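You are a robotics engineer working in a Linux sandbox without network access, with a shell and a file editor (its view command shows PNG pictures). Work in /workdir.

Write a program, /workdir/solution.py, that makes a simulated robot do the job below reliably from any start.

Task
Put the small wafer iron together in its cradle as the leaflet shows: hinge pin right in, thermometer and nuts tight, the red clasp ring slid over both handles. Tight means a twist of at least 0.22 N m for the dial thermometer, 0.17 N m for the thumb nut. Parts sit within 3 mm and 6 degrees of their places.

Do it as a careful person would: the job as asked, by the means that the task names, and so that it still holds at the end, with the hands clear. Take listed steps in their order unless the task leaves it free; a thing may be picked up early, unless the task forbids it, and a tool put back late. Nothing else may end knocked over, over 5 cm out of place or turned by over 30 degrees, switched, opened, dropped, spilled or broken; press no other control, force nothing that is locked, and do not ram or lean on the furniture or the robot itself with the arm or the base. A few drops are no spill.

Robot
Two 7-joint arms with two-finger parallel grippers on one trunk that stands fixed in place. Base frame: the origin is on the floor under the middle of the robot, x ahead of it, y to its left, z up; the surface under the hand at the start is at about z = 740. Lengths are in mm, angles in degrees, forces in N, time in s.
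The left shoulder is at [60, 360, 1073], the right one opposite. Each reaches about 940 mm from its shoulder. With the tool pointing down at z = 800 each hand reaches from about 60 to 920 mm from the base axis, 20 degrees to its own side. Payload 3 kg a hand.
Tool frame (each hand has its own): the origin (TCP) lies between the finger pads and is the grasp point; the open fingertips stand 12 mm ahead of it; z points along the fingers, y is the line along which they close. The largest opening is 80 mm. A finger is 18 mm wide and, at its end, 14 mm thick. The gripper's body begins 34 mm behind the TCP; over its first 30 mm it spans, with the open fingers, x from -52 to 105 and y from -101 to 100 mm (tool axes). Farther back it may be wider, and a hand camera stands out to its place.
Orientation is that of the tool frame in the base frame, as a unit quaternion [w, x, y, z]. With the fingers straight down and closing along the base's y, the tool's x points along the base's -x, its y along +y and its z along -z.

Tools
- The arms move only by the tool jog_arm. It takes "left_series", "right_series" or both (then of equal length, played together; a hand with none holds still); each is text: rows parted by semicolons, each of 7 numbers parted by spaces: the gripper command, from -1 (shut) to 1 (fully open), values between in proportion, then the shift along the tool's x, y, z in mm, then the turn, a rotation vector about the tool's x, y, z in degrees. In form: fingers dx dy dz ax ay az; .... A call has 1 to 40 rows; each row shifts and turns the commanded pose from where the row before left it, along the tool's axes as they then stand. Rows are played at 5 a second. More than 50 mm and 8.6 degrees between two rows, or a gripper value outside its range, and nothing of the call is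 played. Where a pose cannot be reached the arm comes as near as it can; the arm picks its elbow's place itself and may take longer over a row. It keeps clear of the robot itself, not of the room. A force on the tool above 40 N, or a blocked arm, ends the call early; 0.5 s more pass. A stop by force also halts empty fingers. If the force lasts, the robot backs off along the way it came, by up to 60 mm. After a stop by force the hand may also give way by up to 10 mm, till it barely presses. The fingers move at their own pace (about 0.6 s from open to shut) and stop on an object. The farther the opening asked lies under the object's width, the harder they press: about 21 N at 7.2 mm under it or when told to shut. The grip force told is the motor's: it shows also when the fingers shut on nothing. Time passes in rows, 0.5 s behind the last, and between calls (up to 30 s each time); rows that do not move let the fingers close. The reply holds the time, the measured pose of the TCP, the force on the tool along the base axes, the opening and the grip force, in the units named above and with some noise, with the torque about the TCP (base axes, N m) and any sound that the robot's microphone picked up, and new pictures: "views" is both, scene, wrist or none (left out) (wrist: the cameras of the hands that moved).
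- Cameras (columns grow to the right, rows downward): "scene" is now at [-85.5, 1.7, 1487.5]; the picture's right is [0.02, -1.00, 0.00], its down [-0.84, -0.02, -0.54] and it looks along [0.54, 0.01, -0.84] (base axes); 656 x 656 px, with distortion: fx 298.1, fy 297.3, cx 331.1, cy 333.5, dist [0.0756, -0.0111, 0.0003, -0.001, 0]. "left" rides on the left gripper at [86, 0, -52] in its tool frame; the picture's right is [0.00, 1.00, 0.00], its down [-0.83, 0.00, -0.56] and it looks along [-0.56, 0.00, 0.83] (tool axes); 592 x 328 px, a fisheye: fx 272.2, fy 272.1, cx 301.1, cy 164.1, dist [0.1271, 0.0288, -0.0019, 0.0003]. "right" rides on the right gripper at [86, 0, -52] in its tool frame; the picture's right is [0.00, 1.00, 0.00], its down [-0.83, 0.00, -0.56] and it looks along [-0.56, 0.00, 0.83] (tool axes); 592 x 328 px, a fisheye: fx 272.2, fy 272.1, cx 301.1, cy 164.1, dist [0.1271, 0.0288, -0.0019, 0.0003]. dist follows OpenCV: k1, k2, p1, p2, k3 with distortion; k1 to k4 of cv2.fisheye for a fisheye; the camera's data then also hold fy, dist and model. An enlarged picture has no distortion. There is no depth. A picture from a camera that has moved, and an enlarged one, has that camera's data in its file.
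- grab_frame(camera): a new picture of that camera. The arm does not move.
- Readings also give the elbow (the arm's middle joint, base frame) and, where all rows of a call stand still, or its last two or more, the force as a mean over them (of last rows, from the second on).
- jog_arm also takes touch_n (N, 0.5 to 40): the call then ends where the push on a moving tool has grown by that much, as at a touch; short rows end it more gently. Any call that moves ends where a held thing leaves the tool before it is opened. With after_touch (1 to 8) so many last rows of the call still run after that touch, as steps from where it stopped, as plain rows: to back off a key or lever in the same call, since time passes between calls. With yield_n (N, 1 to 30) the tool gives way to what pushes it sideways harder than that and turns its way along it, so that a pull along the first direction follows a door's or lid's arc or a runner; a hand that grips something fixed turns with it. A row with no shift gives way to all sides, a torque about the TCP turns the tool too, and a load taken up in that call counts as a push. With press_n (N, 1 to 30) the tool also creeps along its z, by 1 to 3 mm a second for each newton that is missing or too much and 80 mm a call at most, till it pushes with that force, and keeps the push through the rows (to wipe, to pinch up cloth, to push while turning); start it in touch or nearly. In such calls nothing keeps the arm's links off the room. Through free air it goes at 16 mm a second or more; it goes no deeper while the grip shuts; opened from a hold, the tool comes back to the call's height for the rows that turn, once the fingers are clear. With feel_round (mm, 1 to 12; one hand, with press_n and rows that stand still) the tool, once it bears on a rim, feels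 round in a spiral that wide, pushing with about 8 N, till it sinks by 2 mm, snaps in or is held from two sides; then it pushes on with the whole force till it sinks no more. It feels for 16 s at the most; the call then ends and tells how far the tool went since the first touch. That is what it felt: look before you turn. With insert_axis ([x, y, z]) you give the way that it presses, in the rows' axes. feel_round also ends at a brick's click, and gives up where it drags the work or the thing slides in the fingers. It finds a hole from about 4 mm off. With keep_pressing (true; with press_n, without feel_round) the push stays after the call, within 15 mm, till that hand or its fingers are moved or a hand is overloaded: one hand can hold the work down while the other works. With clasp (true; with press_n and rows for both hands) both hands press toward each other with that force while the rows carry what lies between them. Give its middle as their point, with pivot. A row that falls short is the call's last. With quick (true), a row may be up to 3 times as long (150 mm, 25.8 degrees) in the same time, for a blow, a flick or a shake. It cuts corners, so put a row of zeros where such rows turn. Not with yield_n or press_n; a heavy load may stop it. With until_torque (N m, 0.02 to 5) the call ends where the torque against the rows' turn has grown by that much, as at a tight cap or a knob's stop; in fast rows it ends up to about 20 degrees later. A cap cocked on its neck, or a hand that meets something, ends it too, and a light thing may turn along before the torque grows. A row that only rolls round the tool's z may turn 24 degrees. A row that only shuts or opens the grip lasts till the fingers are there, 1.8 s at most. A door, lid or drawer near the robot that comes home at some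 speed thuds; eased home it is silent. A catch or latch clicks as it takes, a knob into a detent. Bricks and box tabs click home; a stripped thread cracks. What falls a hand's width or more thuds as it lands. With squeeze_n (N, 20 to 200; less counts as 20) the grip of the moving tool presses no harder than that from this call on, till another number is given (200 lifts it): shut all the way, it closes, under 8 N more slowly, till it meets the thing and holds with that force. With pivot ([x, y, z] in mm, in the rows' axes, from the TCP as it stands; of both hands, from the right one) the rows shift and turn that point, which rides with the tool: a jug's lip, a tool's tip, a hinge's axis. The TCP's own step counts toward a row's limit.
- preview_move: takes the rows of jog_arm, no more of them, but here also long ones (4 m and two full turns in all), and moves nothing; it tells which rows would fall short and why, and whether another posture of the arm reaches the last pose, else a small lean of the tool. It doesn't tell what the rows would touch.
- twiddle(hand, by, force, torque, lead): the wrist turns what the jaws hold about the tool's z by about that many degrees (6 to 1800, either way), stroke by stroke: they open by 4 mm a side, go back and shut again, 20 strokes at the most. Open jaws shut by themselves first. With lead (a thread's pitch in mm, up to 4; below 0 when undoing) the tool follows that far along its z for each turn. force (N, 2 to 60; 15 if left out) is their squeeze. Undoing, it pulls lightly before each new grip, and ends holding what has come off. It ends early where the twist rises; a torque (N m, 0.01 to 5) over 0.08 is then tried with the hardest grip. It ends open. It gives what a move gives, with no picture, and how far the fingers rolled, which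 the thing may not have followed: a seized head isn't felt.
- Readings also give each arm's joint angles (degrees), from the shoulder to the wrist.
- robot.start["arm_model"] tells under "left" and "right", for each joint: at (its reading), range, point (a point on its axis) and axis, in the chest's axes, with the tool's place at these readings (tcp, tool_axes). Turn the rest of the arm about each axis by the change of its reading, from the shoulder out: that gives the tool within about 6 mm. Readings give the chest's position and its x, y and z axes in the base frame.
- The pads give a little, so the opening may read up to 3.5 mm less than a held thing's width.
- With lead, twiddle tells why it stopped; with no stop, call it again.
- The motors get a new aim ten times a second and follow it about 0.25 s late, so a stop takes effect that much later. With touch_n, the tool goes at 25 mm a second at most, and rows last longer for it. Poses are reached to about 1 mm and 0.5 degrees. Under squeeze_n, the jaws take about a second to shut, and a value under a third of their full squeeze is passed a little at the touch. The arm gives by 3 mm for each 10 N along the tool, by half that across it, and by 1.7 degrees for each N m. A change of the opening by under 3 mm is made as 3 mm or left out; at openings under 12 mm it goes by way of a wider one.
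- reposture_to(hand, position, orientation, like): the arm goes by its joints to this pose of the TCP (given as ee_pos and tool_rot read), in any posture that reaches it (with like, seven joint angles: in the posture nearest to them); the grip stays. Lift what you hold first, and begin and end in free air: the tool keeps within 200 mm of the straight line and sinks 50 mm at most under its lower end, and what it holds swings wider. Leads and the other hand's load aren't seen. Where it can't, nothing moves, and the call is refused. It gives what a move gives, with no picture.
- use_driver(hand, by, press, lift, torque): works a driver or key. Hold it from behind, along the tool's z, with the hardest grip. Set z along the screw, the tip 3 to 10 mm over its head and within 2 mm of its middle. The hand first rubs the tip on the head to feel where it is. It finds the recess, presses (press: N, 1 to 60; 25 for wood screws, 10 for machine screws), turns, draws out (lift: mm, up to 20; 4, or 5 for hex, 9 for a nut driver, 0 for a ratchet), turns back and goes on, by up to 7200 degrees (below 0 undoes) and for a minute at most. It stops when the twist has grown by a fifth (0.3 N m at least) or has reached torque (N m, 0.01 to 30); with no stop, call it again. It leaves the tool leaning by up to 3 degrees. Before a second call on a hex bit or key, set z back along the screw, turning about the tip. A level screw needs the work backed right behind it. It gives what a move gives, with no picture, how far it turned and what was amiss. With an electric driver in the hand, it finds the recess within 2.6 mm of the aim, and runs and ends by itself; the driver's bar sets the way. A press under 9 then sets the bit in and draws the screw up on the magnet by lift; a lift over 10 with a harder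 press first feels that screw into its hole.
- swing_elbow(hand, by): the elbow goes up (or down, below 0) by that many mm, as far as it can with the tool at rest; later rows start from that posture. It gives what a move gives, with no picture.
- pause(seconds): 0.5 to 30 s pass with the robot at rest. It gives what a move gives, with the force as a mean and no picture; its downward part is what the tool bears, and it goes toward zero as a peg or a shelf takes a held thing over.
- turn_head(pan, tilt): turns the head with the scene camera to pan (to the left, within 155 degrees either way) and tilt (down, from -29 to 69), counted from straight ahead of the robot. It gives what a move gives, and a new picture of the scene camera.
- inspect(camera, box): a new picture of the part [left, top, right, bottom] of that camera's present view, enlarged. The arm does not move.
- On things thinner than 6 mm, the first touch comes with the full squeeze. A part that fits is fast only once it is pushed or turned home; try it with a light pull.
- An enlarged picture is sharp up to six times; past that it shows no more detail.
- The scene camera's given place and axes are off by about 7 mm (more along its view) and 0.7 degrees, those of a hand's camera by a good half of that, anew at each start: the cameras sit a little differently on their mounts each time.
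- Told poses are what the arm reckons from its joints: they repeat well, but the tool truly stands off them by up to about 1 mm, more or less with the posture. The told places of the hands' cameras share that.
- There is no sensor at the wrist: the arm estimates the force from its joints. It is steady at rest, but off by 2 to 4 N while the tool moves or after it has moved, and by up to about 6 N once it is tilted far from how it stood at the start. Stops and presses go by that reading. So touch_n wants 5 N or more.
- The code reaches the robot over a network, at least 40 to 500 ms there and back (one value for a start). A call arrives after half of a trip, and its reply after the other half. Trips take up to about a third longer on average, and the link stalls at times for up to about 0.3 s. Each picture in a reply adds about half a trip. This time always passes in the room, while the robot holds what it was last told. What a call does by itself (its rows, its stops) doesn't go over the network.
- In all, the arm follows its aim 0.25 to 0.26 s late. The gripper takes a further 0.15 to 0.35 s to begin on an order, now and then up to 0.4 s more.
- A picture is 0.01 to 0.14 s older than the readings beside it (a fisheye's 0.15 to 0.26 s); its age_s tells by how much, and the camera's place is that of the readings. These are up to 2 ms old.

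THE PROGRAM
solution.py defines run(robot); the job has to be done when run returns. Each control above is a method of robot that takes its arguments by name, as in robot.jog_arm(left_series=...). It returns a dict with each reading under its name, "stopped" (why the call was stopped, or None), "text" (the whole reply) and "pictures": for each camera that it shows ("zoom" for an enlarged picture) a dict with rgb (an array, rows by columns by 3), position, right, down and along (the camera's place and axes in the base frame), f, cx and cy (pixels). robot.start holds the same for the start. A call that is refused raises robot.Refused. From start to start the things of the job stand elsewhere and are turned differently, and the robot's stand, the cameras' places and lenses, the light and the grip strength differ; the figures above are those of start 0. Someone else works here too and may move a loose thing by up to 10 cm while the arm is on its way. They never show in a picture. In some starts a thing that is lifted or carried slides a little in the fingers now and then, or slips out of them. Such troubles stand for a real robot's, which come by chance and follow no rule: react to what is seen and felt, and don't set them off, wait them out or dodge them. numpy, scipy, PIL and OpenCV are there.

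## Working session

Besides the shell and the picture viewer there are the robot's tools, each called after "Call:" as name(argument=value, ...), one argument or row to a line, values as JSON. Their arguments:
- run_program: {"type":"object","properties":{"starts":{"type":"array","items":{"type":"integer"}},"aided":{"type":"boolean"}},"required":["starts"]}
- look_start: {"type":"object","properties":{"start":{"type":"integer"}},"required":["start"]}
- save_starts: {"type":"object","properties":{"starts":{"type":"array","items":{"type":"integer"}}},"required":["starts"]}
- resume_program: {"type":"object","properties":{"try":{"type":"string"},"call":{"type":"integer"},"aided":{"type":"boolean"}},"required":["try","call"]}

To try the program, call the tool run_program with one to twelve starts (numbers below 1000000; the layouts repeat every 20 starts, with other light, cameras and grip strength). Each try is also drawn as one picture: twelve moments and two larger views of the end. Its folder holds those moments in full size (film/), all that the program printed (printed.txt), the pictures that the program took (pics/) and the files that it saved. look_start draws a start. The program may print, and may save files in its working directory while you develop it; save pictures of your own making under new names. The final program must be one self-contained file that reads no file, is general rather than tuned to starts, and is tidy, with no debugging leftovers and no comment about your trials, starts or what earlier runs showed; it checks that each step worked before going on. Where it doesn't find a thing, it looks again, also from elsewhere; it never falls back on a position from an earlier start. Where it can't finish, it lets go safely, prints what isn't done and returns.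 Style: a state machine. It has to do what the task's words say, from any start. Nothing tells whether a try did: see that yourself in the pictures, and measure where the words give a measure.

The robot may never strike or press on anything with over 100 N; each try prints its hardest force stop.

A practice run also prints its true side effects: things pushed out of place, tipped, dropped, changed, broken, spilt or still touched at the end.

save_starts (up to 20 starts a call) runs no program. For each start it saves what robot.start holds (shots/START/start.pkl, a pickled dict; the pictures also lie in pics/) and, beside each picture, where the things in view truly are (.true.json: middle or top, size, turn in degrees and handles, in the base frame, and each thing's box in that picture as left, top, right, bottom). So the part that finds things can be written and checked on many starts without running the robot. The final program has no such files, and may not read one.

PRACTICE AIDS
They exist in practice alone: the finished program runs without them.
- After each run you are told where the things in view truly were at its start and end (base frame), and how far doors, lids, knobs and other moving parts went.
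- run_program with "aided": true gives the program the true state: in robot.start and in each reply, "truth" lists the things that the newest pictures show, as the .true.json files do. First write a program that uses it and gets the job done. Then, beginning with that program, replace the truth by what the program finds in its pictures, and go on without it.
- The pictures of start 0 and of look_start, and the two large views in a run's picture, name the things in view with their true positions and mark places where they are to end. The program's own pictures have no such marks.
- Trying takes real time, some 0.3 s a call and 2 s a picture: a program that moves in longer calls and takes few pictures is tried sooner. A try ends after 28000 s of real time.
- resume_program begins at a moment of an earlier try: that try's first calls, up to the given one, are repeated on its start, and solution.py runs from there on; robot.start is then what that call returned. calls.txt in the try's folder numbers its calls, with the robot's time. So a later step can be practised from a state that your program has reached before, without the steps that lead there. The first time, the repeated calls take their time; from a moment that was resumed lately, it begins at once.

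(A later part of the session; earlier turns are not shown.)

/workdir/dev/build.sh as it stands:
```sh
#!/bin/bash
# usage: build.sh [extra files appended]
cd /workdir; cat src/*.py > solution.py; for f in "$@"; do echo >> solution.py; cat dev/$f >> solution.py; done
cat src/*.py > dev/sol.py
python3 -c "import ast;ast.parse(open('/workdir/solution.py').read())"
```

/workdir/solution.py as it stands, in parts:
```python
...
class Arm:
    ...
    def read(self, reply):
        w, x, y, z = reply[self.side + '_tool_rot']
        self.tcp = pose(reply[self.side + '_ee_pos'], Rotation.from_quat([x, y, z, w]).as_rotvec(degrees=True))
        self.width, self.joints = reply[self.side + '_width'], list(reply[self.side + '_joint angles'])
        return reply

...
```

```bash
cd /workdir; cat /tmp/mock_a.txt /tmp/mock_b.txt | cut -c1-220; dev/build.sh; awk 'length>120{print FILENAME": "FNR": "length}' solution.py; cat src/10_geometry.py; python3 - <<'EOF'
import ast,re,collections
s=open('/workdir/solution.py').read(); t=ast.parse(s)
names=[n.name for n in ast.walk(t) if isinstance(n,(ast.FunctionDef,ast.ClassDef))]+[x.id for n in t.body if isinstance(n,ast.Assign) for tt in n.targets for x in ast.walk(tt) if isinstance(x,ast.Name)]
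names+=[n.attr for n in ast.walk(t) if isinstance(n,ast.Attribute) and isinstance(n.ctx,ast.Store)]
for n in set(names):
    if len(re.findall(r'\b'+n+r'\b',s))<2: print('unused',n)
loads={n.attr for n in ast.walk(t) if isinstance(n,ast.Attribute) and isinstance(n.ctx,ast.Load)}
print({n.attr for n in ast.walk(t) if isinstance(n,ast.Attribute) and isinstance(n.ctx,ast.Store)}-loads)
EOF
```

```text
0 0 OK 16s 
1 0 OK 23s relay spacer 1 16.8 (array([392., -44.]), array([0., 0., 1.]))
2 0 OK 19s 
3 0 OK 16s 
4 0 OK 20s 
5 0 OK 14s relay handle grip 1 30 (array([492.,  -4.]), array([0., 0., 1.]))
6 0 OK 16s relay thermometer 1 43 (array([582.,  16.]), array([0., 0., 1.]))
7 0 OK 15s relay thermometer 2 43 (array([622., -64.]), array([0., 0., 1.]))
8 0 OK 27s relay spacer 1 16.8 (array([422.,  36.]), array([0., 0., 1.])); relay handle grip 3 30 (array([422., 486.]), array([0., 0., 1.]))
9 0 OK 16s 
10 0 OK 20s relay clasp ring 6 23.6 (array([492.,  -4.]), array([-1. ,  0. , -0.2]))
11 0 OK 31s relay spacer 3 16.8 (array([582.,  16.]), array([0., 0., 1.])); relay spacer 2 16.8 (array([622.,  76.]), array([0., 0., 1.])); relay clasp ring 6 23.6 (array([542., -14.]), array([-1. ,  0. , -0.2]))
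12 0 OK 54s 
13 0 OK 14s relay thermometer 0 43 (array([572., -14.]), array([0., 0., 1.]))
14 0 OK 19s 
15 0 OK 15s 
16 0 OK 15s 
17 0 OK 14s 
18 0 OK 18s 
19 0 OK 20s 
"""Puts the small wafer iron together in its cradle, in the order of its leaflet.

Every part has a model of its edges and colours. The head camera finds the parts roughly and the hand cameras
measure them, on the table, in the fingers and on the iron. A state machine (class Job) fetches one part after
the other, feels it home, screws it tight where the leaflet asks for that, and looks whether it sits right.
Lengths are in mm and angles in degrees; poses are 4 x 4 matrices, in the base frame unless said otherwise.
"""
import collections
import contextlib
import functools
import itertools

import cv2
import numpy as np
from scipy.spatial import KDTree
from scipy.spatial.transform import Rotation

TABLE = 740.0
UP = np.array([0.0, 0.0, 1.0])
inv = np.linalg.inv
norm = np.linalg.norm


# ---------------------------------------------------------------- geometry

def unit(v):
    v = np.asarray(v, float)
    return v / np.maximum(norm(v, axis=-1, keepdims=True), 1e-12)


def pose(shift=(0, 0, 0), turn=(0, 0, 0)):
    """A 4 x 4 pose from a shift and a rotation vector in degrees."""
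    T = np.eye(4)
    T[:3, :3] = Rotation.from_rotvec(np.radians(turn)).as_matrix()
    T[:3, 3] = shift
    return T


def frame(origin, x, z):
    """The pose at origin whose z axis is z and whose x axis lies nearest to x."""
    T = pose(origin)
    z = unit(z)
    y = unit(np.cross(z, x))
    T[:3, :3] = np.column_stack([np.cross(y, z), y, z])
    return T


def apply(T, points):
    return np.asarray(points, float) @ T[:3, :3].T + T[:3, 3]


def placed(T, origin):
    """T's orientation at another origin."""
    T = T.copy()
    T[:3, 3] = origin
    return T


def shifted(T, shift):
    return placed(T, T[:3, 3] + shift)


def raised(T, by):
    return shifted(T, by * UP)


def above(T, other):
    """T, raised if need be to the other pose's level."""
    return raised(T, max(0, other[2, 3] - T[2, 3]))


def nudged(T, twist):
    """T shifted and turned about its own origin, both along the parent's axes."""
    return placed(pose(turn=twist[3:]) @ T, T[:3, 3] + twist[:3])


def rotation_of(T):
    return np.degrees(Rotation.from_matrix(T[:3, :3]).as_rotvec())


def angle_between(a, b):
    return np.degrees(np.arccos(np.clip(unit(a) @ unit(b), -1, 1)))


def bearing(v):
    return np.degrees(np.arctan2(v[1], v[0]))


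def heading(degrees):
    return np.array([np.cos(np.radians(degrees)), np.sin(np.radians(degrees)), 0.0])


def wrap(degrees):
    return (degrees + 180) % 360 - 180


def hand_pose(origin, yaw=0.0, lean=0.0):
    """Fingers down. At yaw 0 the camera is on the robot's side; a positive lean lifts it."""
    return pose(origin, (0, 0, yaw)) @ pose(turn=(0, 180 + lean, 0))


def yaw_of(T):
    """A tool's orientation is a yaw and a swing, the tilt that follows it."""
    return np.degrees(np.arctan2(-T[1, 0] - T[0, 1], T[1, 1] - T[0, 0]))


def swing_of(T):
    return rotation_of(inv(hand_pose((0, 0, 0), yaw_of(T))) @ T)
unused __radd__
unused __add__
set()
```

```bash
cd /workdir; dev/build.sh log.py; rm -rf dev/src_v5; cp -r src dev/src_v5; grep -n "MAXTROUBLE" dev/log.py
```

```text
88:MAXTROUBLE=5
98:        if max(job.setbacks.values(),default=0)>MAXTROUBLE: print('dev stop',job.robot.n); return None
```

Call:
run_program(
  starts=[121,122,123,125,127,128,129,130,132,134,146,151],
)

```text
start 121: the program ran to its end; ended at 1392 s after 432 calls; force stops 0; side effects: none; picture: runs/049_start121/film.png
truly, at the start (base frame, mm): upper baking plate middle [407.0, 176.0, 766.0], turned 98.0 degrees; hinge pin middle [411.0, -259.0, 756.0], turned -85.0 degrees; heat cover middle [610.0, 190.0, 751.0], turned -96.0 degrees; handle grip middle [602.0, -399.0, 747.0], turned 96.0 degrees; clasp ring middle [450.0, -501.0, 754.0], turned 122.0 degrees; heat spacer middle [677.0, -170.0, 745.0], turned -20.0 degrees; heat spacer middle [426.0, -107.0, 745.0], turned 28.0 degrees; dial thermometer middle [754.0, -280.0, 752.0], turned -158.0 degrees; thumb nut middle [450.0, -326.0, 754.0], turned -85.0 degrees; thumb nut middle [487.0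, -408.0, 754.0], turned -44.0 degrees; iron parts board middle [420.0, -324.0, 746.0], turned -85.0 degrees; small iron lower half middle [592.0, -105.0, 779.0], turned -90.0 degrees
truly, at the end (base frame, mm): upper baking plate middle [592.0, -105.0, 801.0], turned -90.0 degrees; hinge pin middle [586.0, 71.0, 784.0], turned -91.0 degrees; heat cover middle [592.0, -24.0, 799.0], turned -66.0 degrees; handle grip middle [591.0, -198.0, 805.0], turned 90.0 degrees; clasp ring middle [593.0, -265.0, 778.0], turned -90.0 degrees; heat spacer middle [591.0, -228.0, 793.0], turned 68.0 degrees; heat spacer middle [591.0, -168.0, 793.0], turned 30.0 degrees; dial thermometer middle [591.0, -23.0, 822.0], turned -150.0 degrees; thumb nut middle [592.0, -168.0, 818.0], turned -83.0 degrees; thumb nut middle [592.0, -228.0, 818.0], turned -44.0 degrees; gas knob middle [371.0, 535.0, 768.0], turned -90.0 degrees; take-home box left lid wing middle [399.0, -817.0, 741.0], turned to 0.0 degrees (shut 90.0, open 0.0); knob rest middle [377.0, 535.0, 746.0], turned -90.0 degrees; take-home box lid flap middle [502.0, -722.0, 741.0], turned to 0.0 degrees (shut 90.0, open 0.0); burner cup middle [467.0, 505.0, 766.0], turned -90.0 degrees; take-home box lid middle [502.0, -820.0, 741.0], turned to 0.0 degrees (shut 90.0, open 0.0)
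truly, parts that move: take-home box left lid wing turns from 90 (shut) to 0 (open) degrees: 0 at the start, 0 to 0 on the way, 0 at the end; take-home box lid flap turns from 90 (shut) to 0 (open) degrees: 0 at the start, 0 to 0 on the way, 0 at the end; take-home box lid turns from 90 (shut) to 0 (open) degrees: 0 at the start, 0 to 0 on the way, 0 at the end; take-home box left back ear turns from 90 (shut) to 0 (open) degrees: 0 at the start, 0 to 0 on the way, 0 at the end
The wafer iron is put together.

start 122: the program ran to its end; ended at 1336 s after 537 calls; force stops 0; side effects: none; picture: runs/049_start122/film.png
truly, at the start (base frame, mm): upper baking plate middle [402.0, 94.0, 766.0], turned -94.0 degrees; hinge pin middle [412.0, -226.0, 756.0], turned -88.0 degrees; heat cover middle [600.0, 321.0, 751.0], turned 147.0 degrees; handle grip middle [574.0, -353.0, 747.0], turned -82.0 degrees; clasp ring middle [431.0, -516.0, 754.0], turned 176.0 degrees; heat spacer middle [437.0, -149.0, 745.0], turned -87.0 degrees; heat spacer middle [338.0, -385.0, 749.0], turned -157.0 degrees; dial thermometer middle [688.0, -359.0, 752.0], turned 32.0 degrees; thumb nut middle [455.0, -267.0, 754.0], turned -12.0 degrees; thumb nut middle [517.0, -490.0, 746.0], turned 9.0 degrees; iron parts board middle [417.0, -291.0, 746.0], turned -88.0 degrees; small iron lower half middle [592.0, -55.0, 779.0], turned -90.0 degrees; take-home box lid flap middle [502.0, -672.0, 741.0], turned to 0.0 degrees (shut 90.0, open 0.0)
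truly, at the end (base frame, mm): upper baking plate middle [591.0, -55.0, 801.0], turned -90.0 degrees; hinge pin middle [586.0, 121.0, 784.0], turned -91.0 degrees; heat cover middle [592.0, 26.0, 799.0], turned 116.0 degrees; handle grip middle [591.0, -148.0, 805.0], turned -90.0 degrees; clasp ring middle [590.0, -216.0, 778.0], turned -91.0 degrees; heat spacer middle [591.0, -118.0, 793.0], turned -71.0 degrees; heat spacer middle [591.0, -178.0, 793.0], turned -80.0 degrees; dial thermometer middle [591.0, 27.0, 822.0], turned 46.0 degrees; thumb nut middle [591.0, -178.0, 818.0], turned -67.0 degrees; thumb nut middle [591.0, -118.0, 818.0], turned 37.0 degrees; gas knob middle [371.0, 585.0, 768.0], turned -90.0 degrees; take-home box left lid wing middle [398.0, -768.0, 741.0], turned to 0.0 degrees (shut 90.0, open 0.0); knob rest middle [377.0, 585.0, 746.0], turned -90.0 degrees; burner cup middle [467.0, 555.0, 766.0], turned -90.0 degrees; take-home box left back ear middle [389.0, -874.0, 741.0], turned to 0.0 degrees (shut 90.0, open 0.0); take-home box lid flap middle [502.0, -672.0, 741.0], turned to 0.0 degrees (shut 90.0, open 0.0)
truly, parts that move: take-home box lid flap turns from 90 (shut) to 0 (open) degrees: 0 at the start, 0 to 0 on the way, 0 at the end; take-home box left lid wing turns from 90 (shut) to 0 (open) degrees: 0 at the start, 0 to 0 on the way, 0 at the end; take-home box left back ear turns from 90 (shut) to 0 (open) degrees: 0 at the start, 0 to 0 on the way, 0 at the end; take-home box lid turns from 90 (shut) to 0 (open) degrees: 0 at the start, 0 to 0 on the way, 0 at the end; take-home box back wall turns from 90 (shut) to 0 (open) degrees: -0 at the start, -0 to -0 on the way, -0 at the end; take-home box right lid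 wing turns from 90 (shut) to 0 (open) degrees: 0 at the start, 0 to 0 on the way, 0 at the end
[217] grasp: the fingers missed the spacer
[247] grasp: the right arm did not get through: there is no free way
[287] grasp: the fingers missed the spacer
[434] grasp: the part has slipped out of its hold
The wafer iron is put together.

start 123: the program ran to its end; ended at 1249 s after 435 calls; force stops 0; side effects: none; picture: runs/049_start123/film.png
truly, at the start (base frame, mm): upper baking plate middle [415.0, 167.0, 766.0], turned -88.0 degrees; hinge pin middle [424.0, -180.0, 756.0], turned -90.0 degrees; heat cover middle [616.0, 278.0, 751.0], turned -52.0 degrees; handle grip middle [631.0, -347.0, 747.0], turned 11.0 degrees; clasp ring middle [329.0, -262.0, 754.0], turned -164.0 degrees; heat spacer middle [373.0, -141.0, 753.0], turned -100.0 degrees; heat spacer middle [405.0, -435.0, 745.0], turned 57.0 degrees; dial thermometer middle [555.0, -271.0, 752.0], turned 15.0 degrees; thumb nut middle [441.0, -288.0, 754.0], turned 32.0 degrees; thumb nut middle [426.0, -357.0, 751.0], turned -176.0 degrees; iron parts board middle [427.0, -245.0, 746.0], turned -90.0 degrees; small iron lower half middle [592.0, -5.0, 779.0], turned -90.0 degrees; leaflet middle [847.0, -61.0, 873.0], turned -96.0 degrees; take-home box lid flap middle [502.0, -622.0, 741.0], turned to 0.0 degrees (shut 90.0, open 0.0)
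truly, at the end (base frame, mm): upper baking plate middle [592.0, -5.0, 801.0], turned -90.0 degrees; hinge pin middle [587.0, 171.0, 784.0], turned -93.0 degrees; heat cover middle [593.0, 76.0, 799.0], turned -74.0 degrees; handle grip middle [592.0, -98.0, 805.0], turned 90.0 degrees; clasp ring middle [591.0, -165.0, 778.0], turned -90.0 degrees; heat spacer middle [591.0, -128.0, 793.0], turned -120.0 degrees; heat spacer middle [592.0, -68.0, 793.0], turned 104.0 degrees; dial thermometer middle [593.0, 77.0, 822.0], turned 20.0 degrees; thumb nut middle [591.0, -68.0, 818.0], turned 36.0 degrees; thumb nut middle [591.0, -128.0, 818.0], turned 140.0 degrees; gas knob middle [371.0, 635.0, 768.0], turned -90.0 degrees; knob rest middle [377.0, 635.0, 746.0], turned -90.0 degrees; take-home box left lid wing middle [399.0, -717.0, 741.0], turned to 0.0 degrees (shut 90.0, open 0.0); burner cup middle [467.0, 605.0, 766.0], turned -90.0 degrees; take-home box left back ear middle [389.0, -824.0, 741.0], turned to 0.0 degrees (shut 90.0, open 0.0); burner cap middle [412.0, 535.0, 748.0], turned -90.0 degrees
truly, parts that move: take-home box lid flap turns from 90 (shut) to 0 (open) degrees: 0 at the start, 0 to 0 on the way, 0 at the end; take-home box left lid wing turns from 90 (shut) to 0 (open) degrees: 0 at the start, 0 to 0 on the way, 0 at the end; take-home box left back ear turns from 90 (shut) to 0 (open) degrees: 0 at the start, 0 to 0 on the way, 0 at the end; take-home box lid turns from 90 (shut) to 0 (open) degrees: 0 at the start, 0 to 0 on the way, 0 at the end; take-home box back wall turns from 90 (shut) to 0 (open) degrees: -0 at the start, -0 to -0 on the way, -0 at the end
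The wafer iron is put together.

start 125: the program ran to its end; ended at 1460 s after 493 calls; force stops 0; side effects: none; picture: runs/049_start125/film.png
truly, at the start (base frame, mm): upper baking plate middle [485.0, 297.0, 766.0], turned 101.0 degrees; hinge pin middle [503.0, -160.0, 756.0], turned -90.0 degrees; heat cover middle [715.0, 232.0, 751.0], turned 63.0 degrees; handle grip middle [534.0, 15.0, 747.0], turned -76.0 degrees; clasp ring middle [609.0, -412.0, 754.0], turned 130.0 degrees; heat spacer middle [799.0, -258.0, 745.0], turned -61.0 degrees; heat spacer middle [488.0, -374.0, 745.0], turned 83.0 degrees; dial thermometer middle [730.0, -277.0, 752.0], turned -58.0 degrees; thumb nut middle [535.0, -230.0, 754.0], turned -90.0 degrees; thumb nut middle [537.0, -311.0, 754.0], turned -132.0 degrees; small iron lower half middle [692.0, -5.0, 779.0], turned -90.0 degrees; iron parts board middle [506.0, -225.0, 746.0], turned -90.0 degrees; leaflet middle [959.0, -17.0, 873.0], turned -96.0 degrees
truly, at the end (base frame, mm): upper baking plate middle [691.0, -5.0, 801.0], turned -90.0 degrees; hinge pin middle [686.0, 171.0, 784.0], turned -92.0 degrees; heat cover middle [692.0, 76.0, 799.0], turned 47.0 degrees; handle grip middle [691.0, -98.0, 805.0], turned -90.0 degrees; clasp ring middle [691.0, -167.0, 778.0], turned -91.0 degrees; heat spacer middle [691.0, -68.0, 793.0], turned -44.0 degrees; heat spacer middle [691.0, -128.0, 793.0], turned 99.0 degrees; dial thermometer middle [691.0, 77.0, 822.0], turned -64.0 degrees; thumb nut middle [691.0, -68.0, 818.0], turned -92.0 degrees; thumb nut middle [691.0, -128.0, 818.0], turned -137.0 degrees; gas knob middle [471.0, 635.0, 768.0], turned -90.0 degrees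; knob rest middle [477.0, 635.0, 746.0], turned -90.0 degrees; take-home box left lid wing middle [499.0, -717.0, 741.0], turned to 0.0 degrees (shut 90.0, open 0.0); take-home box left back ear middle [489.0, -824.0, 741.0], turned to 0.0 degrees (shut 90.0, open 0.0); burner cup middle [567.0, 605.0, 766.0], turned -90.0 degrees; burner cap middle [512.0, 535.0, 748.0], turned -90.0 degrees
truly, parts that move: take-home box left lid wing turns from 90 (shut) to 0 (open) degrees: 0 at the start, 0 to 0 on the way, 0 at the end; take-home box left back ear turns from 90 (shut) to 0 (open) degrees: 0 at the start, 0 to 0 on the way, 0 at the end; take-home box left side turns from 90 (shut) to 0 (open) degrees: 0 at the start, 0 to 0 on the way, 0 at the end; take-home box lid turns from 90 (shut) to 0 (open) degrees: 0 at the start, 0 to 0 on the way, 0 at the end; take-home box lid flap turns from 90 (shut) to 0 (open) degrees: 0 at the start, 0 to 0 on the way, 0 at the end; take-home box right lid wing turns from 90 (shut) to 0 (open) degrees: 0 at the start, 0 to 0 on the way, 0 at the end
[171] grasp: the thermometer has been moved
[453] carry: the part has slipped out of its hold
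The wafer iron is put together.

start 127: the program ran to its end; ended at 1215 s after 465 calls; force stops 0; side effects: none; picture: runs/049_start127/film.png
truly, at the start (base frame, mm): upper baking plate middle [542.0, 263.0, 766.0], turned 101.0 degrees; hinge pin middle [563.0, -173.0, 756.0], turned -95.0 degrees; heat cover middle [741.0, 373.0, 751.0], turned -174.0 degrees; handle grip middle [723.0, -335.0, 747.0], turned -68.0 degrees; clasp ring middle [588.0, -422.0, 754.0], turned 125.0 degrees; heat spacer middle [484.0, -259.0, 753.0], turned -162.0 degrees; heat spacer middle [605.0, 8.0, 745.0], turned -14.0 degrees; dial thermometer middle [853.0, -283.0, 752.0], turned -124.0 degrees; thumb nut middle [568.0, -273.0, 754.0], turned 35.0 degrees; thumb nut middle [635.0, -390.0, 746.0], turned -162.0 degrees; iron parts board middle [560.0, -238.0, 746.0], turned -95.0 degrees; burner cap middle [562.0, 535.0, 748.0], turned -90.0 degrees; small iron lower half middle [742.0, -5.0, 779.0], turned -90.0 degrees; pan support middle [692.0, 577.0, 775.0], turned -90.0 degrees; pan support middle [732.0, 577.0, 775.0], turned -90.0 degrees; burner cup middle [617.0, 605.0, 766.0], turned -90.0 degrees
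truly, at the end (base frame, mm): upper baking plate middle [742.0, -5.0, 801.0], turned -90.0 degrees; hinge pin middle [736.0, 171.0, 784.0], turned -90.0 degrees; heat cover middle [741.0, 77.0, 799.0], turned 157.0 degrees; handle grip middle [742.0, -98.0, 805.0], turned -90.0 degrees; clasp ring middle [741.0, -166.0, 778.0], turned 90.0 degrees; heat spacer middle [741.0, -128.0, 793.0], turned -30.0 degrees; dial thermometer middle [741.0, 77.0, 822.0], turned -65.0 degrees; thumb nut middle [742.0, -128.0, 818.0], turned 18.0 degrees; thumb nut middle [742.0, -68.0, 818.0], turned -148.0 degrees; gas knob middle [521.0, 635.0, 768.0], turned -90.0 degrees; knob rest middle [527.0, 635.0, 746.0], turned -90.0 degrees; take-home box left lid wing middle [549.0, -717.0, 741.0], turned to 0.0 degrees (shut 90.0, open 0.0); take-home box left back ear middle [539.0, -824.0, 741.0], turned to 0.0 degrees (shut 90.0, open 0.0); burner cap middle [562.0, 535.0, 748.0], turned -90.0 degrees; burner cup middle [617.0, 605.0, 766.0], turned -90.0 degrees
truly, parts that move: take-home box left lid wing turns from 90 (shut) to 0 (open) degrees: 0 at the start, 0 to 0 on the way, 0 at the end; take-home box left back ear turns from 90 (shut) to 0 (open) degrees: 0 at the start, 0 to 0 on the way, 0 at the end; take-home box lid flap turns from 90 (shut) to 0 (open) degrees: 0 at the start, 0 to 0 on the way, 0 at the end; take-home box lid turns from 90 (shut) to 0 (open) degrees: 0 at the start, 0 to 0 on the way, 0 at the end; take-home box right lid wing turns from 90 (shut) to 0 (open) degrees: 0 at the start, 0 to 0 on the way, 0 at the end
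[61] carry: the part has slipped out of its hold
The wafer iron is put together.

start 128: the program ran to its end; ended at 1350 s after 518 calls; force stops 0; side effects: none; picture: runs/049_start128/film.png
truly, at the start (base frame, mm): upper baking plate middle [350.0, 230.0, 766.0], turned -87.0 degrees; hinge pin middle [360.0, -44.0, 756.0], turned -92.0 degrees; heat cover middle [579.0, 509.0, 751.0], turned -90.0 degrees; handle grip middle [562.0, -69.0, 747.0], turned -14.0 degrees; clasp ring middle [385.0, -332.0, 754.0], turned -178.0 degrees; heat spacer middle [477.0, 29.0, 745.0], turned -25.0 degrees; heat spacer middle [467.0, -135.0, 745.0], turned -115.0 degrees; dial thermometer middle [486.0, -240.0, 752.0], turned 91.0 degrees; thumb nut middle [368.0, -172.0, 754.0], turned 86.0 degrees; thumb nut middle [476.0, -327.0, 746.0], turned -106.0 degrees; iron parts board middle [362.0, -109.0, 746.0], turned -92.0 degrees; small iron lower half middle [542.0, 95.0, 779.0], turned -90.0 degrees; leaflet middle [747.0, 140.0, 873.0], turned -93.0 degrees
truly, at the end (base frame, mm): upper baking plate middle [542.0, 95.0, 801.0], turned -90.0 degrees; hinge pin middle [537.0, 271.0, 784.0], turned -91.0 degrees; heat cover middle [543.0, 176.0, 799.0], turned -120.0 degrees; handle grip middle [541.0, 2.0, 805.0], turned 89.0 degrees; clasp ring middle [540.0, -66.0, 778.0], turned -90.0 degrees; heat spacer middle [542.0, 32.0, 793.0], turned 66.0 degrees; heat spacer middle [540.0, -29.0, 793.0], turned -58.0 degrees; dial thermometer middle [542.0, 177.0, 822.0], turned 114.0 degrees; thumb nut middle [541.0, -28.0, 818.0], turned 84.0 degrees; thumb nut middle [541.0, 32.0, 818.0], turned -76.0 degrees; gas knob middle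 [321.0, 735.0, 768.0], turned -90.0 degrees; burner cup middle [417.0, 705.0, 766.0], turned -90.0 degrees; knob rest middle [327.0, 735.0, 746.0], turned -90.0 degrees; take-home box left back ear middle [339.0, -724.0, 741.0], turned to 0.0 degrees (shut 90.0, open 0.0); burner cap middle [362.0, 635.0, 748.0], turned -90.0 degrees; take-home box left lid wing middle [349.0, -617.0, 741.0], turned to 0.0 degrees (shut 90.0, open 0.0)
truly, parts that move: take-home box left lid wing turns from 90 (shut) to 0 (open) degrees: 0 at the start, 0 to 0 on the way, 0 at the end; take-home box left back ear turns from 90 (shut) to 0 (open) degrees: 0 at the start, 0 to 0 on the way, 0 at the end; take-home box left side turns from 90 (shut) to 0 (open) degrees: 0 at the start, 0 to 0 on the way, 0 at the end; take-home box back wall turns from 90 (shut) to 0 (open) degrees: -0 at the start, -0 to -0 on the way, -0 at the end; take-home box lid turns from 90 (shut) to 0 (open) degrees: 0 at the start, 0 to 0 on the way, 0 at the end; take-home box lid flap turns from 90 (shut) to 0 (open) degrees: 0 at the start, 0 to 0 on the way, 0 at the end; take-home box right lid wing turns from 90 (shut) to 0 (open) degrees: 0 at the start, 0 to 0 on the way, 0 at the end
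[287] carry: the seat of the handle grip is not in sight
[294] carry: the seat of the handle grip is not in sight
[349] carry: the part has slipped out of its hold
[473] grasp: the clasp ring has been moved
The wafer iron is put together.

start 129: the program ran to its end; ended at 1132 s after 406 calls; force stops 0; side effects: none; picture: runs/049_start129/film.png
truly, at the start (base frame, mm): upper baking plate middle [459.0, 324.0, 766.0], turned -95.0 degrees; hinge pin middle [446.0, -75.0, 756.0], turned -87.0 degrees; heat cover middle [664.0, 363.0, 751.0], turned 90.0 degrees; handle grip middle [760.0, -276.0, 747.0], turned 114.0 degrees; clasp ring middle [545.0, -365.0, 754.0], turned -32.0 degrees; heat spacer middle [670.0, -107.0, 745.0], turned 171.0 degrees; heat spacer middle [421.0, 61.0, 745.0], turned -75.0 degrees; dial thermometer middle [735.0, -159.0, 752.0], turned 90.0 degrees; thumb nut middle [471.0, -160.0, 754.0], turned 105.0 degrees; thumb nut middle [514.0, -201.0, 754.0], turned -75.0 degrees; iron parts board middle [452.0, -140.0, 746.0], turned -87.0 degrees; small iron lower half middle [642.0, 95.0, 779.0], turned -90.0 degrees; take-home box lid flap middle [552.0, -522.0, 741.0], turned to 0.0 degrees (shut 90.0, open 0.0); burner cap middle [462.0, 635.0, 748.0], turned -90.0 degrees
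truly, at the end (base frame, mm): upper baking plate middle [642.0, 95.0, 801.0], turned -90.0 degrees; hinge pin middle [636.0, 271.0, 784.0], turned -90.0 degrees; heat cover middle [642.0, 177.0, 799.0], turned 74.0 degrees; handle grip middle [642.0, 2.0, 805.0], turned 90.0 degrees; clasp ring middle [642.0, -66.0, 778.0], turned 90.0 degrees; heat spacer middle [642.0, -28.0, 793.0], turned -60.0 degrees; dial thermometer middle [641.0, 177.0, 822.0], turned 23.0 degrees; thumb nut middle [642.0, 32.0, 818.0], turned 90.0 degrees; thumb nut middle [642.0, -28.0, 818.0], turned -78.0 degrees; gas knob middle [421.0, 735.0, 768.0], turned -90.0 degrees; knob rest middle [427.0, 735.0, 746.0], turned -90.0 degrees; take-home box left back ear middle [439.0, -724.0, 741.0], turned to 0.0 degrees (shut 90.0, open 0.0); burner cap middle [462.0, 635.0, 748.0], turned -90.0 degrees; burner cup middle [517.0, 705.0, 766.0], turned -90.0 degrees; take-home box left lid wing middle [449.0, -617.0, 741.0], turned to 0.0 degrees (shut 90.0, open 0.0); take-home box left side middle [439.0, -832.0, 741.0], turned to 0.0 degrees (shut 90.0, open 0.0)
truly, parts that move: take-home box lid flap turns from 90 (shut) to 0 (open) degrees: 0 at the start, 0 to 0 on the way, 0 at the end; take-home box left back ear turns from 90 (shut) to 0 (open) degrees: 0 at the start, 0 to 0 on the way, 0 at the end; take-home box left lid wing turns from 90 (shut) to 0 (open) degrees: 0 at the start, 0 to 0 on the way, 0 at the end; take-home box left side turns from 90 (shut) to 0 (open) degrees: 0 at the start, 0 to 0 on the way, 0 at the end; take-home box back wall turns from 90 (shut) to 0 (open) degrees: -0 at the start, -0 to -0 on the way, -0 at the end; take-home box lid turns from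 90 (shut) to 0 (open) degrees: 0 at the start, 0 to 0 on the way, 0 at the end; take-home box right lid wing turns from 90 (shut) to 0 (open) degrees: 0 at the start, 0 to 0 on the way, 0 at the end
[268] grasp: the thumb nut has been moved
The wafer iron is put together.

start 130: the program ran to its end; ended at 1137 s after 419 calls; force stops 0; side effects: none; picture: runs/049_start130/film.png
truly, at the start (base frame, mm): upper baking plate middle [519.0, 160.0, 766.0], turned -90.0 degrees; hinge pin middle [497.0, -168.0, 756.0], turned -85.0 degrees; heat cover middle [731.0, 300.0, 751.0], turned -75.0 degrees; handle grip middle [667.0, -369.0, 747.0], turned 163.0 degrees; clasp ring middle [410.0, -306.0, 747.0], turned 172.0 degrees; heat spacer middle [518.0, -92.0, 745.0], turned -112.0 degrees; heat spacer middle [572.0, -295.0, 753.0], turned 163.0 degrees; dial thermometer middle [638.0, -270.0, 752.0], turned -115.0 degrees; thumb nut middle [518.0, -274.0, 754.0], turned 62.0 degrees; thumb nut middle [532.0, -325.0, 754.0], turned -100.0 degrees; iron parts board middle [506.0, -233.0, 746.0], turned -85.0 degrees; small iron lower half middle [692.0, -5.0, 779.0], turned -90.0 degrees
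truly, at the end (base frame, mm): upper baking plate middle [693.0, -7.0, 801.0], turned -90.0 degrees; hinge pin middle [688.0, 170.0, 784.0], turned -93.0 degrees; heat cover middle [694.0, 75.0, 799.0], turned -106.0 degrees; handle grip middle [693.0, -100.0, 805.0], turned -90.0 degrees; clasp ring middle [692.0, -167.0, 778.0], turned -90.0 degrees; heat spacer middle [693.0, -70.0, 793.0], turned -99.0 degrees; heat spacer middle [692.0, -129.0, 793.0], turned 179.0 degrees; dial thermometer middle [694.0, 75.0, 822.0], turned -124.0 degrees; thumb nut middle [692.0, -130.0, 818.0], turned 45.0 degrees; thumb nut middle [693.0, -70.0, 818.0], turned -84.0 degrees; gas knob middle [471.0, 635.0, 768.0], turned -90.0 degrees; knob rest middle [477.0, 635.0, 746.0], turned -90.0 degrees; take-home box left lid wing middle [499.0, -717.0, 741.0], turned to 0.0 degrees (shut 90.0, open 0.0); take-home box left back ear middle [489.0, -824.0, 741.0], turned to 0.0 degrees (shut 90.0, open 0.0); burner cup middle [567.0, 605.0, 766.0], turned -90.0 degrees; burner cap middle [512.0, 535.0, 748.0], turned -90.0 degrees
truly, parts that move: take-home box left lid wing turns from 90 (shut) to 0 (open) degrees: 0 at the start, 0 to 0 on the way, 0 at the end; take-home box left back ear turns from 90 (shut) to 0 (open) degrees: 0 at the start, 0 to 0 on the way, 0 at the end; take-home box left side turns from 90 (shut) to 0 (open) degrees: 0 at the start, 0 to 0 on the way, 0 at the end; take-home box lid turns from 90 (shut) to 0 (open) degrees: 0 at the start, 0 to 0 on the way, 0 at the end; take-home box lid flap turns from 90 (shut) to 0 (open) degrees: 0 at the start, 0 to 0 on the way, 0 at the end; take-home box right lid wing turns from 90 (shut) to 0 (open) degrees: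 0 at the start, 0 to 0 on the way, 0 at the end
The wafer iron is put together.

start 132: the program ran to its end; ended at 1360 s after 450 calls; force stops 0; side effects: none; picture: runs/049_start132/film.png
truly, at the start (base frame, mm): upper baking plate middle [334.0, 28.0, 766.0], turned -102.0 degrees; hinge pin middle [357.0, -294.0, 756.0], turned -87.0 degrees; heat cover middle [688.0, 202.0, 751.0], turned 178.0 degrees; handle grip middle [531.0, -472.0, 747.0], turned 57.0 degrees; clasp ring middle [296.0, -549.0, 754.0], turned 128.0 degrees; heat spacer middle [411.0, -495.0, 745.0], turned 103.0 degrees; heat spacer middle [477.0, -142.0, 745.0], turned 65.0 degrees; dial thermometer middle [525.0, -345.0, 752.0], turned -134.0 degrees; thumb nut middle [367.0, -392.0, 754.0], turned -2.0 degrees; thumb nut middle [379.0, -554.0, 746.0], turned -120.0 degrees; leaflet middle [761.0, -144.0, 873.0], turned -87.0 degrees; iron parts board middle [363.0, -358.0, 746.0], turned -87.0 degrees; small iron lower half middle [542.0, -105.0, 779.0], turned -90.0 degrees
truly, at the end (base frame, mm): upper baking plate middle [541.0, -105.0, 801.0], turned -90.0 degrees; hinge pin middle [537.0, 71.0, 784.0], turned -92.0 degrees; heat cover middle [542.0, -23.0, 799.0], turned 148.0 degrees; handle grip middle [541.0, -198.0, 805.0], turned 90.0 degrees; clasp ring middle [541.0, -266.0, 778.0], turned -90.0 degrees; heat spacer middle [541.0, -168.0, 793.0], turned 123.0 degrees; dial thermometer middle [541.0, -23.0, 822.0], turned -125.0 degrees; thumb nut middle [541.0, -228.0, 818.0], turned 0.0 degrees; thumb nut middle [541.0, -168.0, 818.0], turned -90.0 degrees; gas knob middle [321.0, 535.0, 768.0], turned -90.0 degrees; take-home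 box left lid wing middle [349.0, -817.0, 741.0], turned to 0.0 degrees (shut 90.0, open 0.0); take-home box lid flap middle [452.0, -722.0, 741.0], turned to 0.0 degrees (shut 90.0, open 0.0); knob rest middle [327.0, 535.0, 746.0], turned -90.0 degrees; burner cup middle [417.0, 505.0, 766.0], turned -90.0 degrees; take-home box lid middle [452.0, -820.0, 741.0], turned to 0.0 degrees (shut 90.0, open 0.0); canister bay cover middle [492.0, 605.0, 753.0], turned -90.0 degrees
truly, parts that move: take-home box left lid wing turns from 90 (shut) to 0 (open) degrees: 0 at the start, 0 to 0 on the way, 0 at the end; take-home box lid flap turns from 90 (shut) to 0 (open) degrees: 0 at the start, 0 to 0 on the way, 0 at the end; take-home box lid turns from 90 (shut) to 0 (open) degrees: 0 at the start, 0 to 0 on the way, 0 at the end; take-home box left back ear turns from 90 (shut) to 0 (open) degrees: 0 at the start, 0 to 0 on the way, 0 at the end; take-home box right lid wing turns from 90 (shut) to 0 (open) degrees: 0 at the start, 0 to 0 on the way, 0 at the end
The wafer iron is put together.

start 134: the program ran to its end; ended at 1277 s after 445 calls; force stops 0; side effects: none; picture: runs/049_start134/film.png
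truly, at the start (base frame, mm): upper baking plate middle [413.0, 116.0, 766.0], turned 93.0 degrees; hinge pin middle [449.0, -315.0, 756.0], turned -89.0 degrees; heat cover middle [651.0, 149.0, 751.0], turned 147.0 degrees; handle grip middle [705.0, -429.0, 747.0], turned -11.0 degrees; clasp ring middle [384.0, -462.0, 762.0], turned -75.0 degrees; heat spacer middle [539.0, -160.0, 745.0], turned 102.0 degrees; heat spacer middle [528.0, -457.0, 753.0], turned -46.0 degrees; dial thermometer middle [637.0, -345.0, 752.0], turned 111.0 degrees; thumb nut middle [493.0, -368.0, 754.0], turned -76.0 degrees; thumb nut middle [473.0, -473.0, 754.0], turned -111.0 degrees; iron parts board middle [453.0, -380.0, 746.0], turned -89.0 degrees; small iron lower half middle [642.0, -105.0, 779.0], turned -90.0 degrees; take-home box lid flap middle [552.0, -722.0, 741.0], turned to 0.0 degrees (shut 90.0, open 0.0); leaflet middle [915.0, -112.0, 873.0], turned -85.0 degrees; take-home box left lid wing middle [449.0, -817.0, 741.0], turned to 0.0 degrees (shut 90.0, open 0.0)
truly, at the end (base frame, mm): upper baking plate middle [642.0, -105.0, 801.0], turned -90.0 degrees; hinge pin middle [636.0, 71.0, 784.0], turned -91.0 degrees; heat cover middle [642.0, -22.0, 799.0], turned 135.0 degrees; handle grip middle [642.0, -198.0, 805.0], turned 90.0 degrees; clasp ring middle [641.0, -266.0, 778.0], turned -90.0 degrees; heat spacer middle [641.0, -167.0, 793.0], turned 117.0 degrees; heat spacer middle [642.0, -228.0, 793.0], turned -15.0 degrees; dial thermometer middle [642.0, -23.0, 822.0], turned 118.0 degrees; thumb nut middle [642.0, -168.0, 818.0], turned -73.0 degrees; thumb nut middle [642.0, -228.0, 818.0], turned -96.0 degrees; gas knob middle [421.0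, 535.0, 768.0], turned -90.0 degrees; take-home box left lid wing middle [449.0, -817.0, 741.0], turned to 0.0 degrees (shut 90.0, open 0.0); knob rest middle [427.0, 535.0, 746.0], turned -90.0 degrees; take-home box lid flap middle [552.0, -722.0, 741.0], turned to 0.0 degrees (shut 90.0, open 0.0); burner cup middle [517.0, 505.0, 766.0], turned -90.0 degrees; take-home box left back ear middle [439.0, -924.0, 741.0], turned to 0.0 degrees (shut 90.0, open 0.0)
truly, parts that move: take-home box lid flap turns from 90 (shut) to 0 (open) degrees: 0 at the start, 0 to 0 on the way, 0 at the end; take-home box left lid wing turns from 90 (shut) to 0 (open) degrees: 0 at the start, 0 to 0 on the way, 0 at the end; take-home box left back ear turns from 90 (shut) to 0 (open) degrees: 0 at the start, 0 to 0 on the way, 0 at the end; take-home box lid turns from 90 (shut) to 0 (open) degrees: 0 at the start, 0 to 0 on the way, 0 at the end
[393] carry: the part has slipped out of its hold
The wafer iron is put together.

start 146: the program ran to its end; ended at 1268 s after 501 calls; force stops 0; side effects: none; picture: runs/049_start146/film.png
truly, at the start (base frame, mm): upper baking plate middle [550.0, 193.0, 766.0], turned -91.0 degrees; hinge pin middle [550.0, -90.0, 756.0], turned -87.0 degrees; heat cover middle [777.0, 365.0, 751.0], turned 87.0 degrees; handle grip middle [908.0, -318.0, 747.0], turned 31.0 degrees; clasp ring middle [698.0, -252.0, 754.0], turned -142.0 degrees; heat spacer middle [665.0, -186.0, 745.0], turned 122.0 degrees; heat spacer middle [586.0, -322.0, 745.0], turned -111.0 degrees; dial thermometer middle [801.0, -189.0, 752.0], turned -107.0 degrees; thumb nut middle [611.0, -153.0, 754.0], turned 41.0 degrees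; thumb nut middle [606.0, -261.0, 752.0], turned 76.0 degrees; iron parts board middle [556.0, -154.0, 746.0], turned -87.0 degrees; small iron lower half middle [742.0, 45.0, 779.0], turned -90.0 degrees; burner cap middle [562.0, 585.0, 748.0], turned -90.0 degrees
truly, at the end (base frame, mm): upper baking plate middle [743.0, 45.0, 801.0], turned -90.0 degrees; hinge pin middle [736.0, 221.0, 784.0], turned -90.0 degrees; heat cover middle [742.0, 127.0, 799.0], turned 73.0 degrees; handle grip middle [743.0, -48.0, 805.0], turned 90.0 degrees; clasp ring middle [743.0, -116.0, 778.0], turned -90.0 degrees; heat spacer middle [743.0, -17.0, 793.0], turned 166.0 degrees; heat spacer middle [744.0, -78.0, 793.0], turned -94.0 degrees; dial thermometer middle [743.0, 127.0, 822.0], turned -96.0 degrees; thumb nut middle [743.0, -18.0, 818.0], turned 40.0 degrees; thumb nut middle [743.0, -78.0, 818.0], turned 138.0 degrees; gas knob middle [521.0, 685.0, 768.0], turned -90.0 degrees; knob rest middle [527.0, 685.0, 746.0], turned -90.0 degrees; take-home box left back ear middle [539.0, -774.0, 741.0], turned to 0.0 degrees (shut 90.0, open 0.0); take-home box left lid wing middle [548.0, -668.0, 741.0], turned to 0.0 degrees (shut 90.0, open 0.0); burner cap middle [562.0, 585.0, 748.0], turned -90.0 degrees; burner cup middle [617.0, 655.0, 766.0], turned -90.0 degrees
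truly, parts that move: take-home box left back ear turns from 90 (shut) to 0 (open) degrees: 0 at the start, 0 to 0 on the way, 0 at the end; take-home box left lid wing turns from 90 (shut) to 0 (open) degrees: 0 at the start, 0 to 0 on the way, 0 at the end; take-home box left side turns from 90 (shut) to 0 (open) degrees: 0 at the start, 0 to 0 on the way, 0 at the end; take-home box lid flap turns from 90 (shut) to 0 (open) degrees: 0 at the start, 0 to 0 on the way, 0 at the end; take-home box lid turns from 90 (shut) to 0 (open) degrees: 0 at the start, 0 to 0 on the way, 0 at the end; take-home box right lid wing turns from 90 (shut) to 0 (open) degrees: 0 at the start, 0 to 0 on the way, 0 at the end
[374] carry: the part has slipped out of its hold
The wafer iron is put together.

start 151: the program ran to its end; ended at 1294 s after 481 calls; force stops 0; side effects: none; picture: runs/049_start151/film.png
truly, at the start (base frame, mm): upper baking plate middle [524.0, -24.0, 766.0], turned 100.0 degrees; hinge pin middle [561.0, -317.0, 756.0], turned -92.0 degrees; heat cover middle [851.0, 227.0, 751.0], turned 51.0 degrees; handle grip middle [693.0, -384.0, 747.0], turned 93.0 degrees; clasp ring middle [458.0, -428.0, 747.0], turned 167.0 degrees; heat spacer middle [805.0, -155.0, 745.0], turned 174.0 degrees; dial thermometer middle [765.0, -408.0, 752.0], turned 151.0 degrees; thumb nut middle [606.0, -420.0, 754.0], turned 35.0 degrees; thumb nut middle [556.0, -491.0, 752.0], turned 94.0 degrees; iron parts board middle [562.0, -382.0, 746.0], turned -92.0 degrees; small iron lower half middle [742.0, -105.0, 779.0], turned -90.0 degrees
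truly, at the end (base frame, mm): upper baking plate middle [743.0, -106.0, 801.0], turned -91.0 degrees; hinge pin middle [738.0, 70.0, 784.0], turned -90.0 degrees; heat cover middle [743.0, -23.0, 799.0], turned 21.0 degrees; handle grip middle [741.0, -199.0, 805.0], turned 90.0 degrees; clasp ring middle [741.0, -267.0, 778.0], turned -91.0 degrees; dial thermometer middle [744.0, -24.0, 822.0], turned 157.0 degrees; thumb nut middle [742.0, -169.0, 818.0], turned 33.0 degrees; thumb nut middle [741.0, -229.0, 818.0], turned -134.0 degrees; gas knob middle [521.0, 535.0, 768.0], turned -90.0 degrees; take-home box left lid wing middle [549.0, -817.0, 741.0], turned to 0.0 degrees (shut 90.0, open 0.0); knob rest middle [527.0, 535.0, 746.0], turned -90.0 degrees
truly, parts that move: take-home box left lid wing turns from 90 (shut) to 0 (open) degrees: 0 at the start, 0 to 0 on the way, 0 at the end; take-home box left back ear turns from 90 (shut) to 0 (open) degrees: 0 at the start, 0 to 0 on the way, 0 at the end; take-home box lid flap turns from 90 (shut) to 0 (open) degrees: 0 at the start, 0 to 0 on the way, 0 at the end; take-home box right lid wing turns from 90 (shut) to 0 (open) degrees: 0 at the start, 0 to 0 on the way, 0 at the end; take-home box lid turns from 90 (shut) to 0 (open) degrees: 0 at the start, 0 to 0 on the way, 0 at the end
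[192] grasp: the thermometer has been moved
The wafer iron is put together.
```

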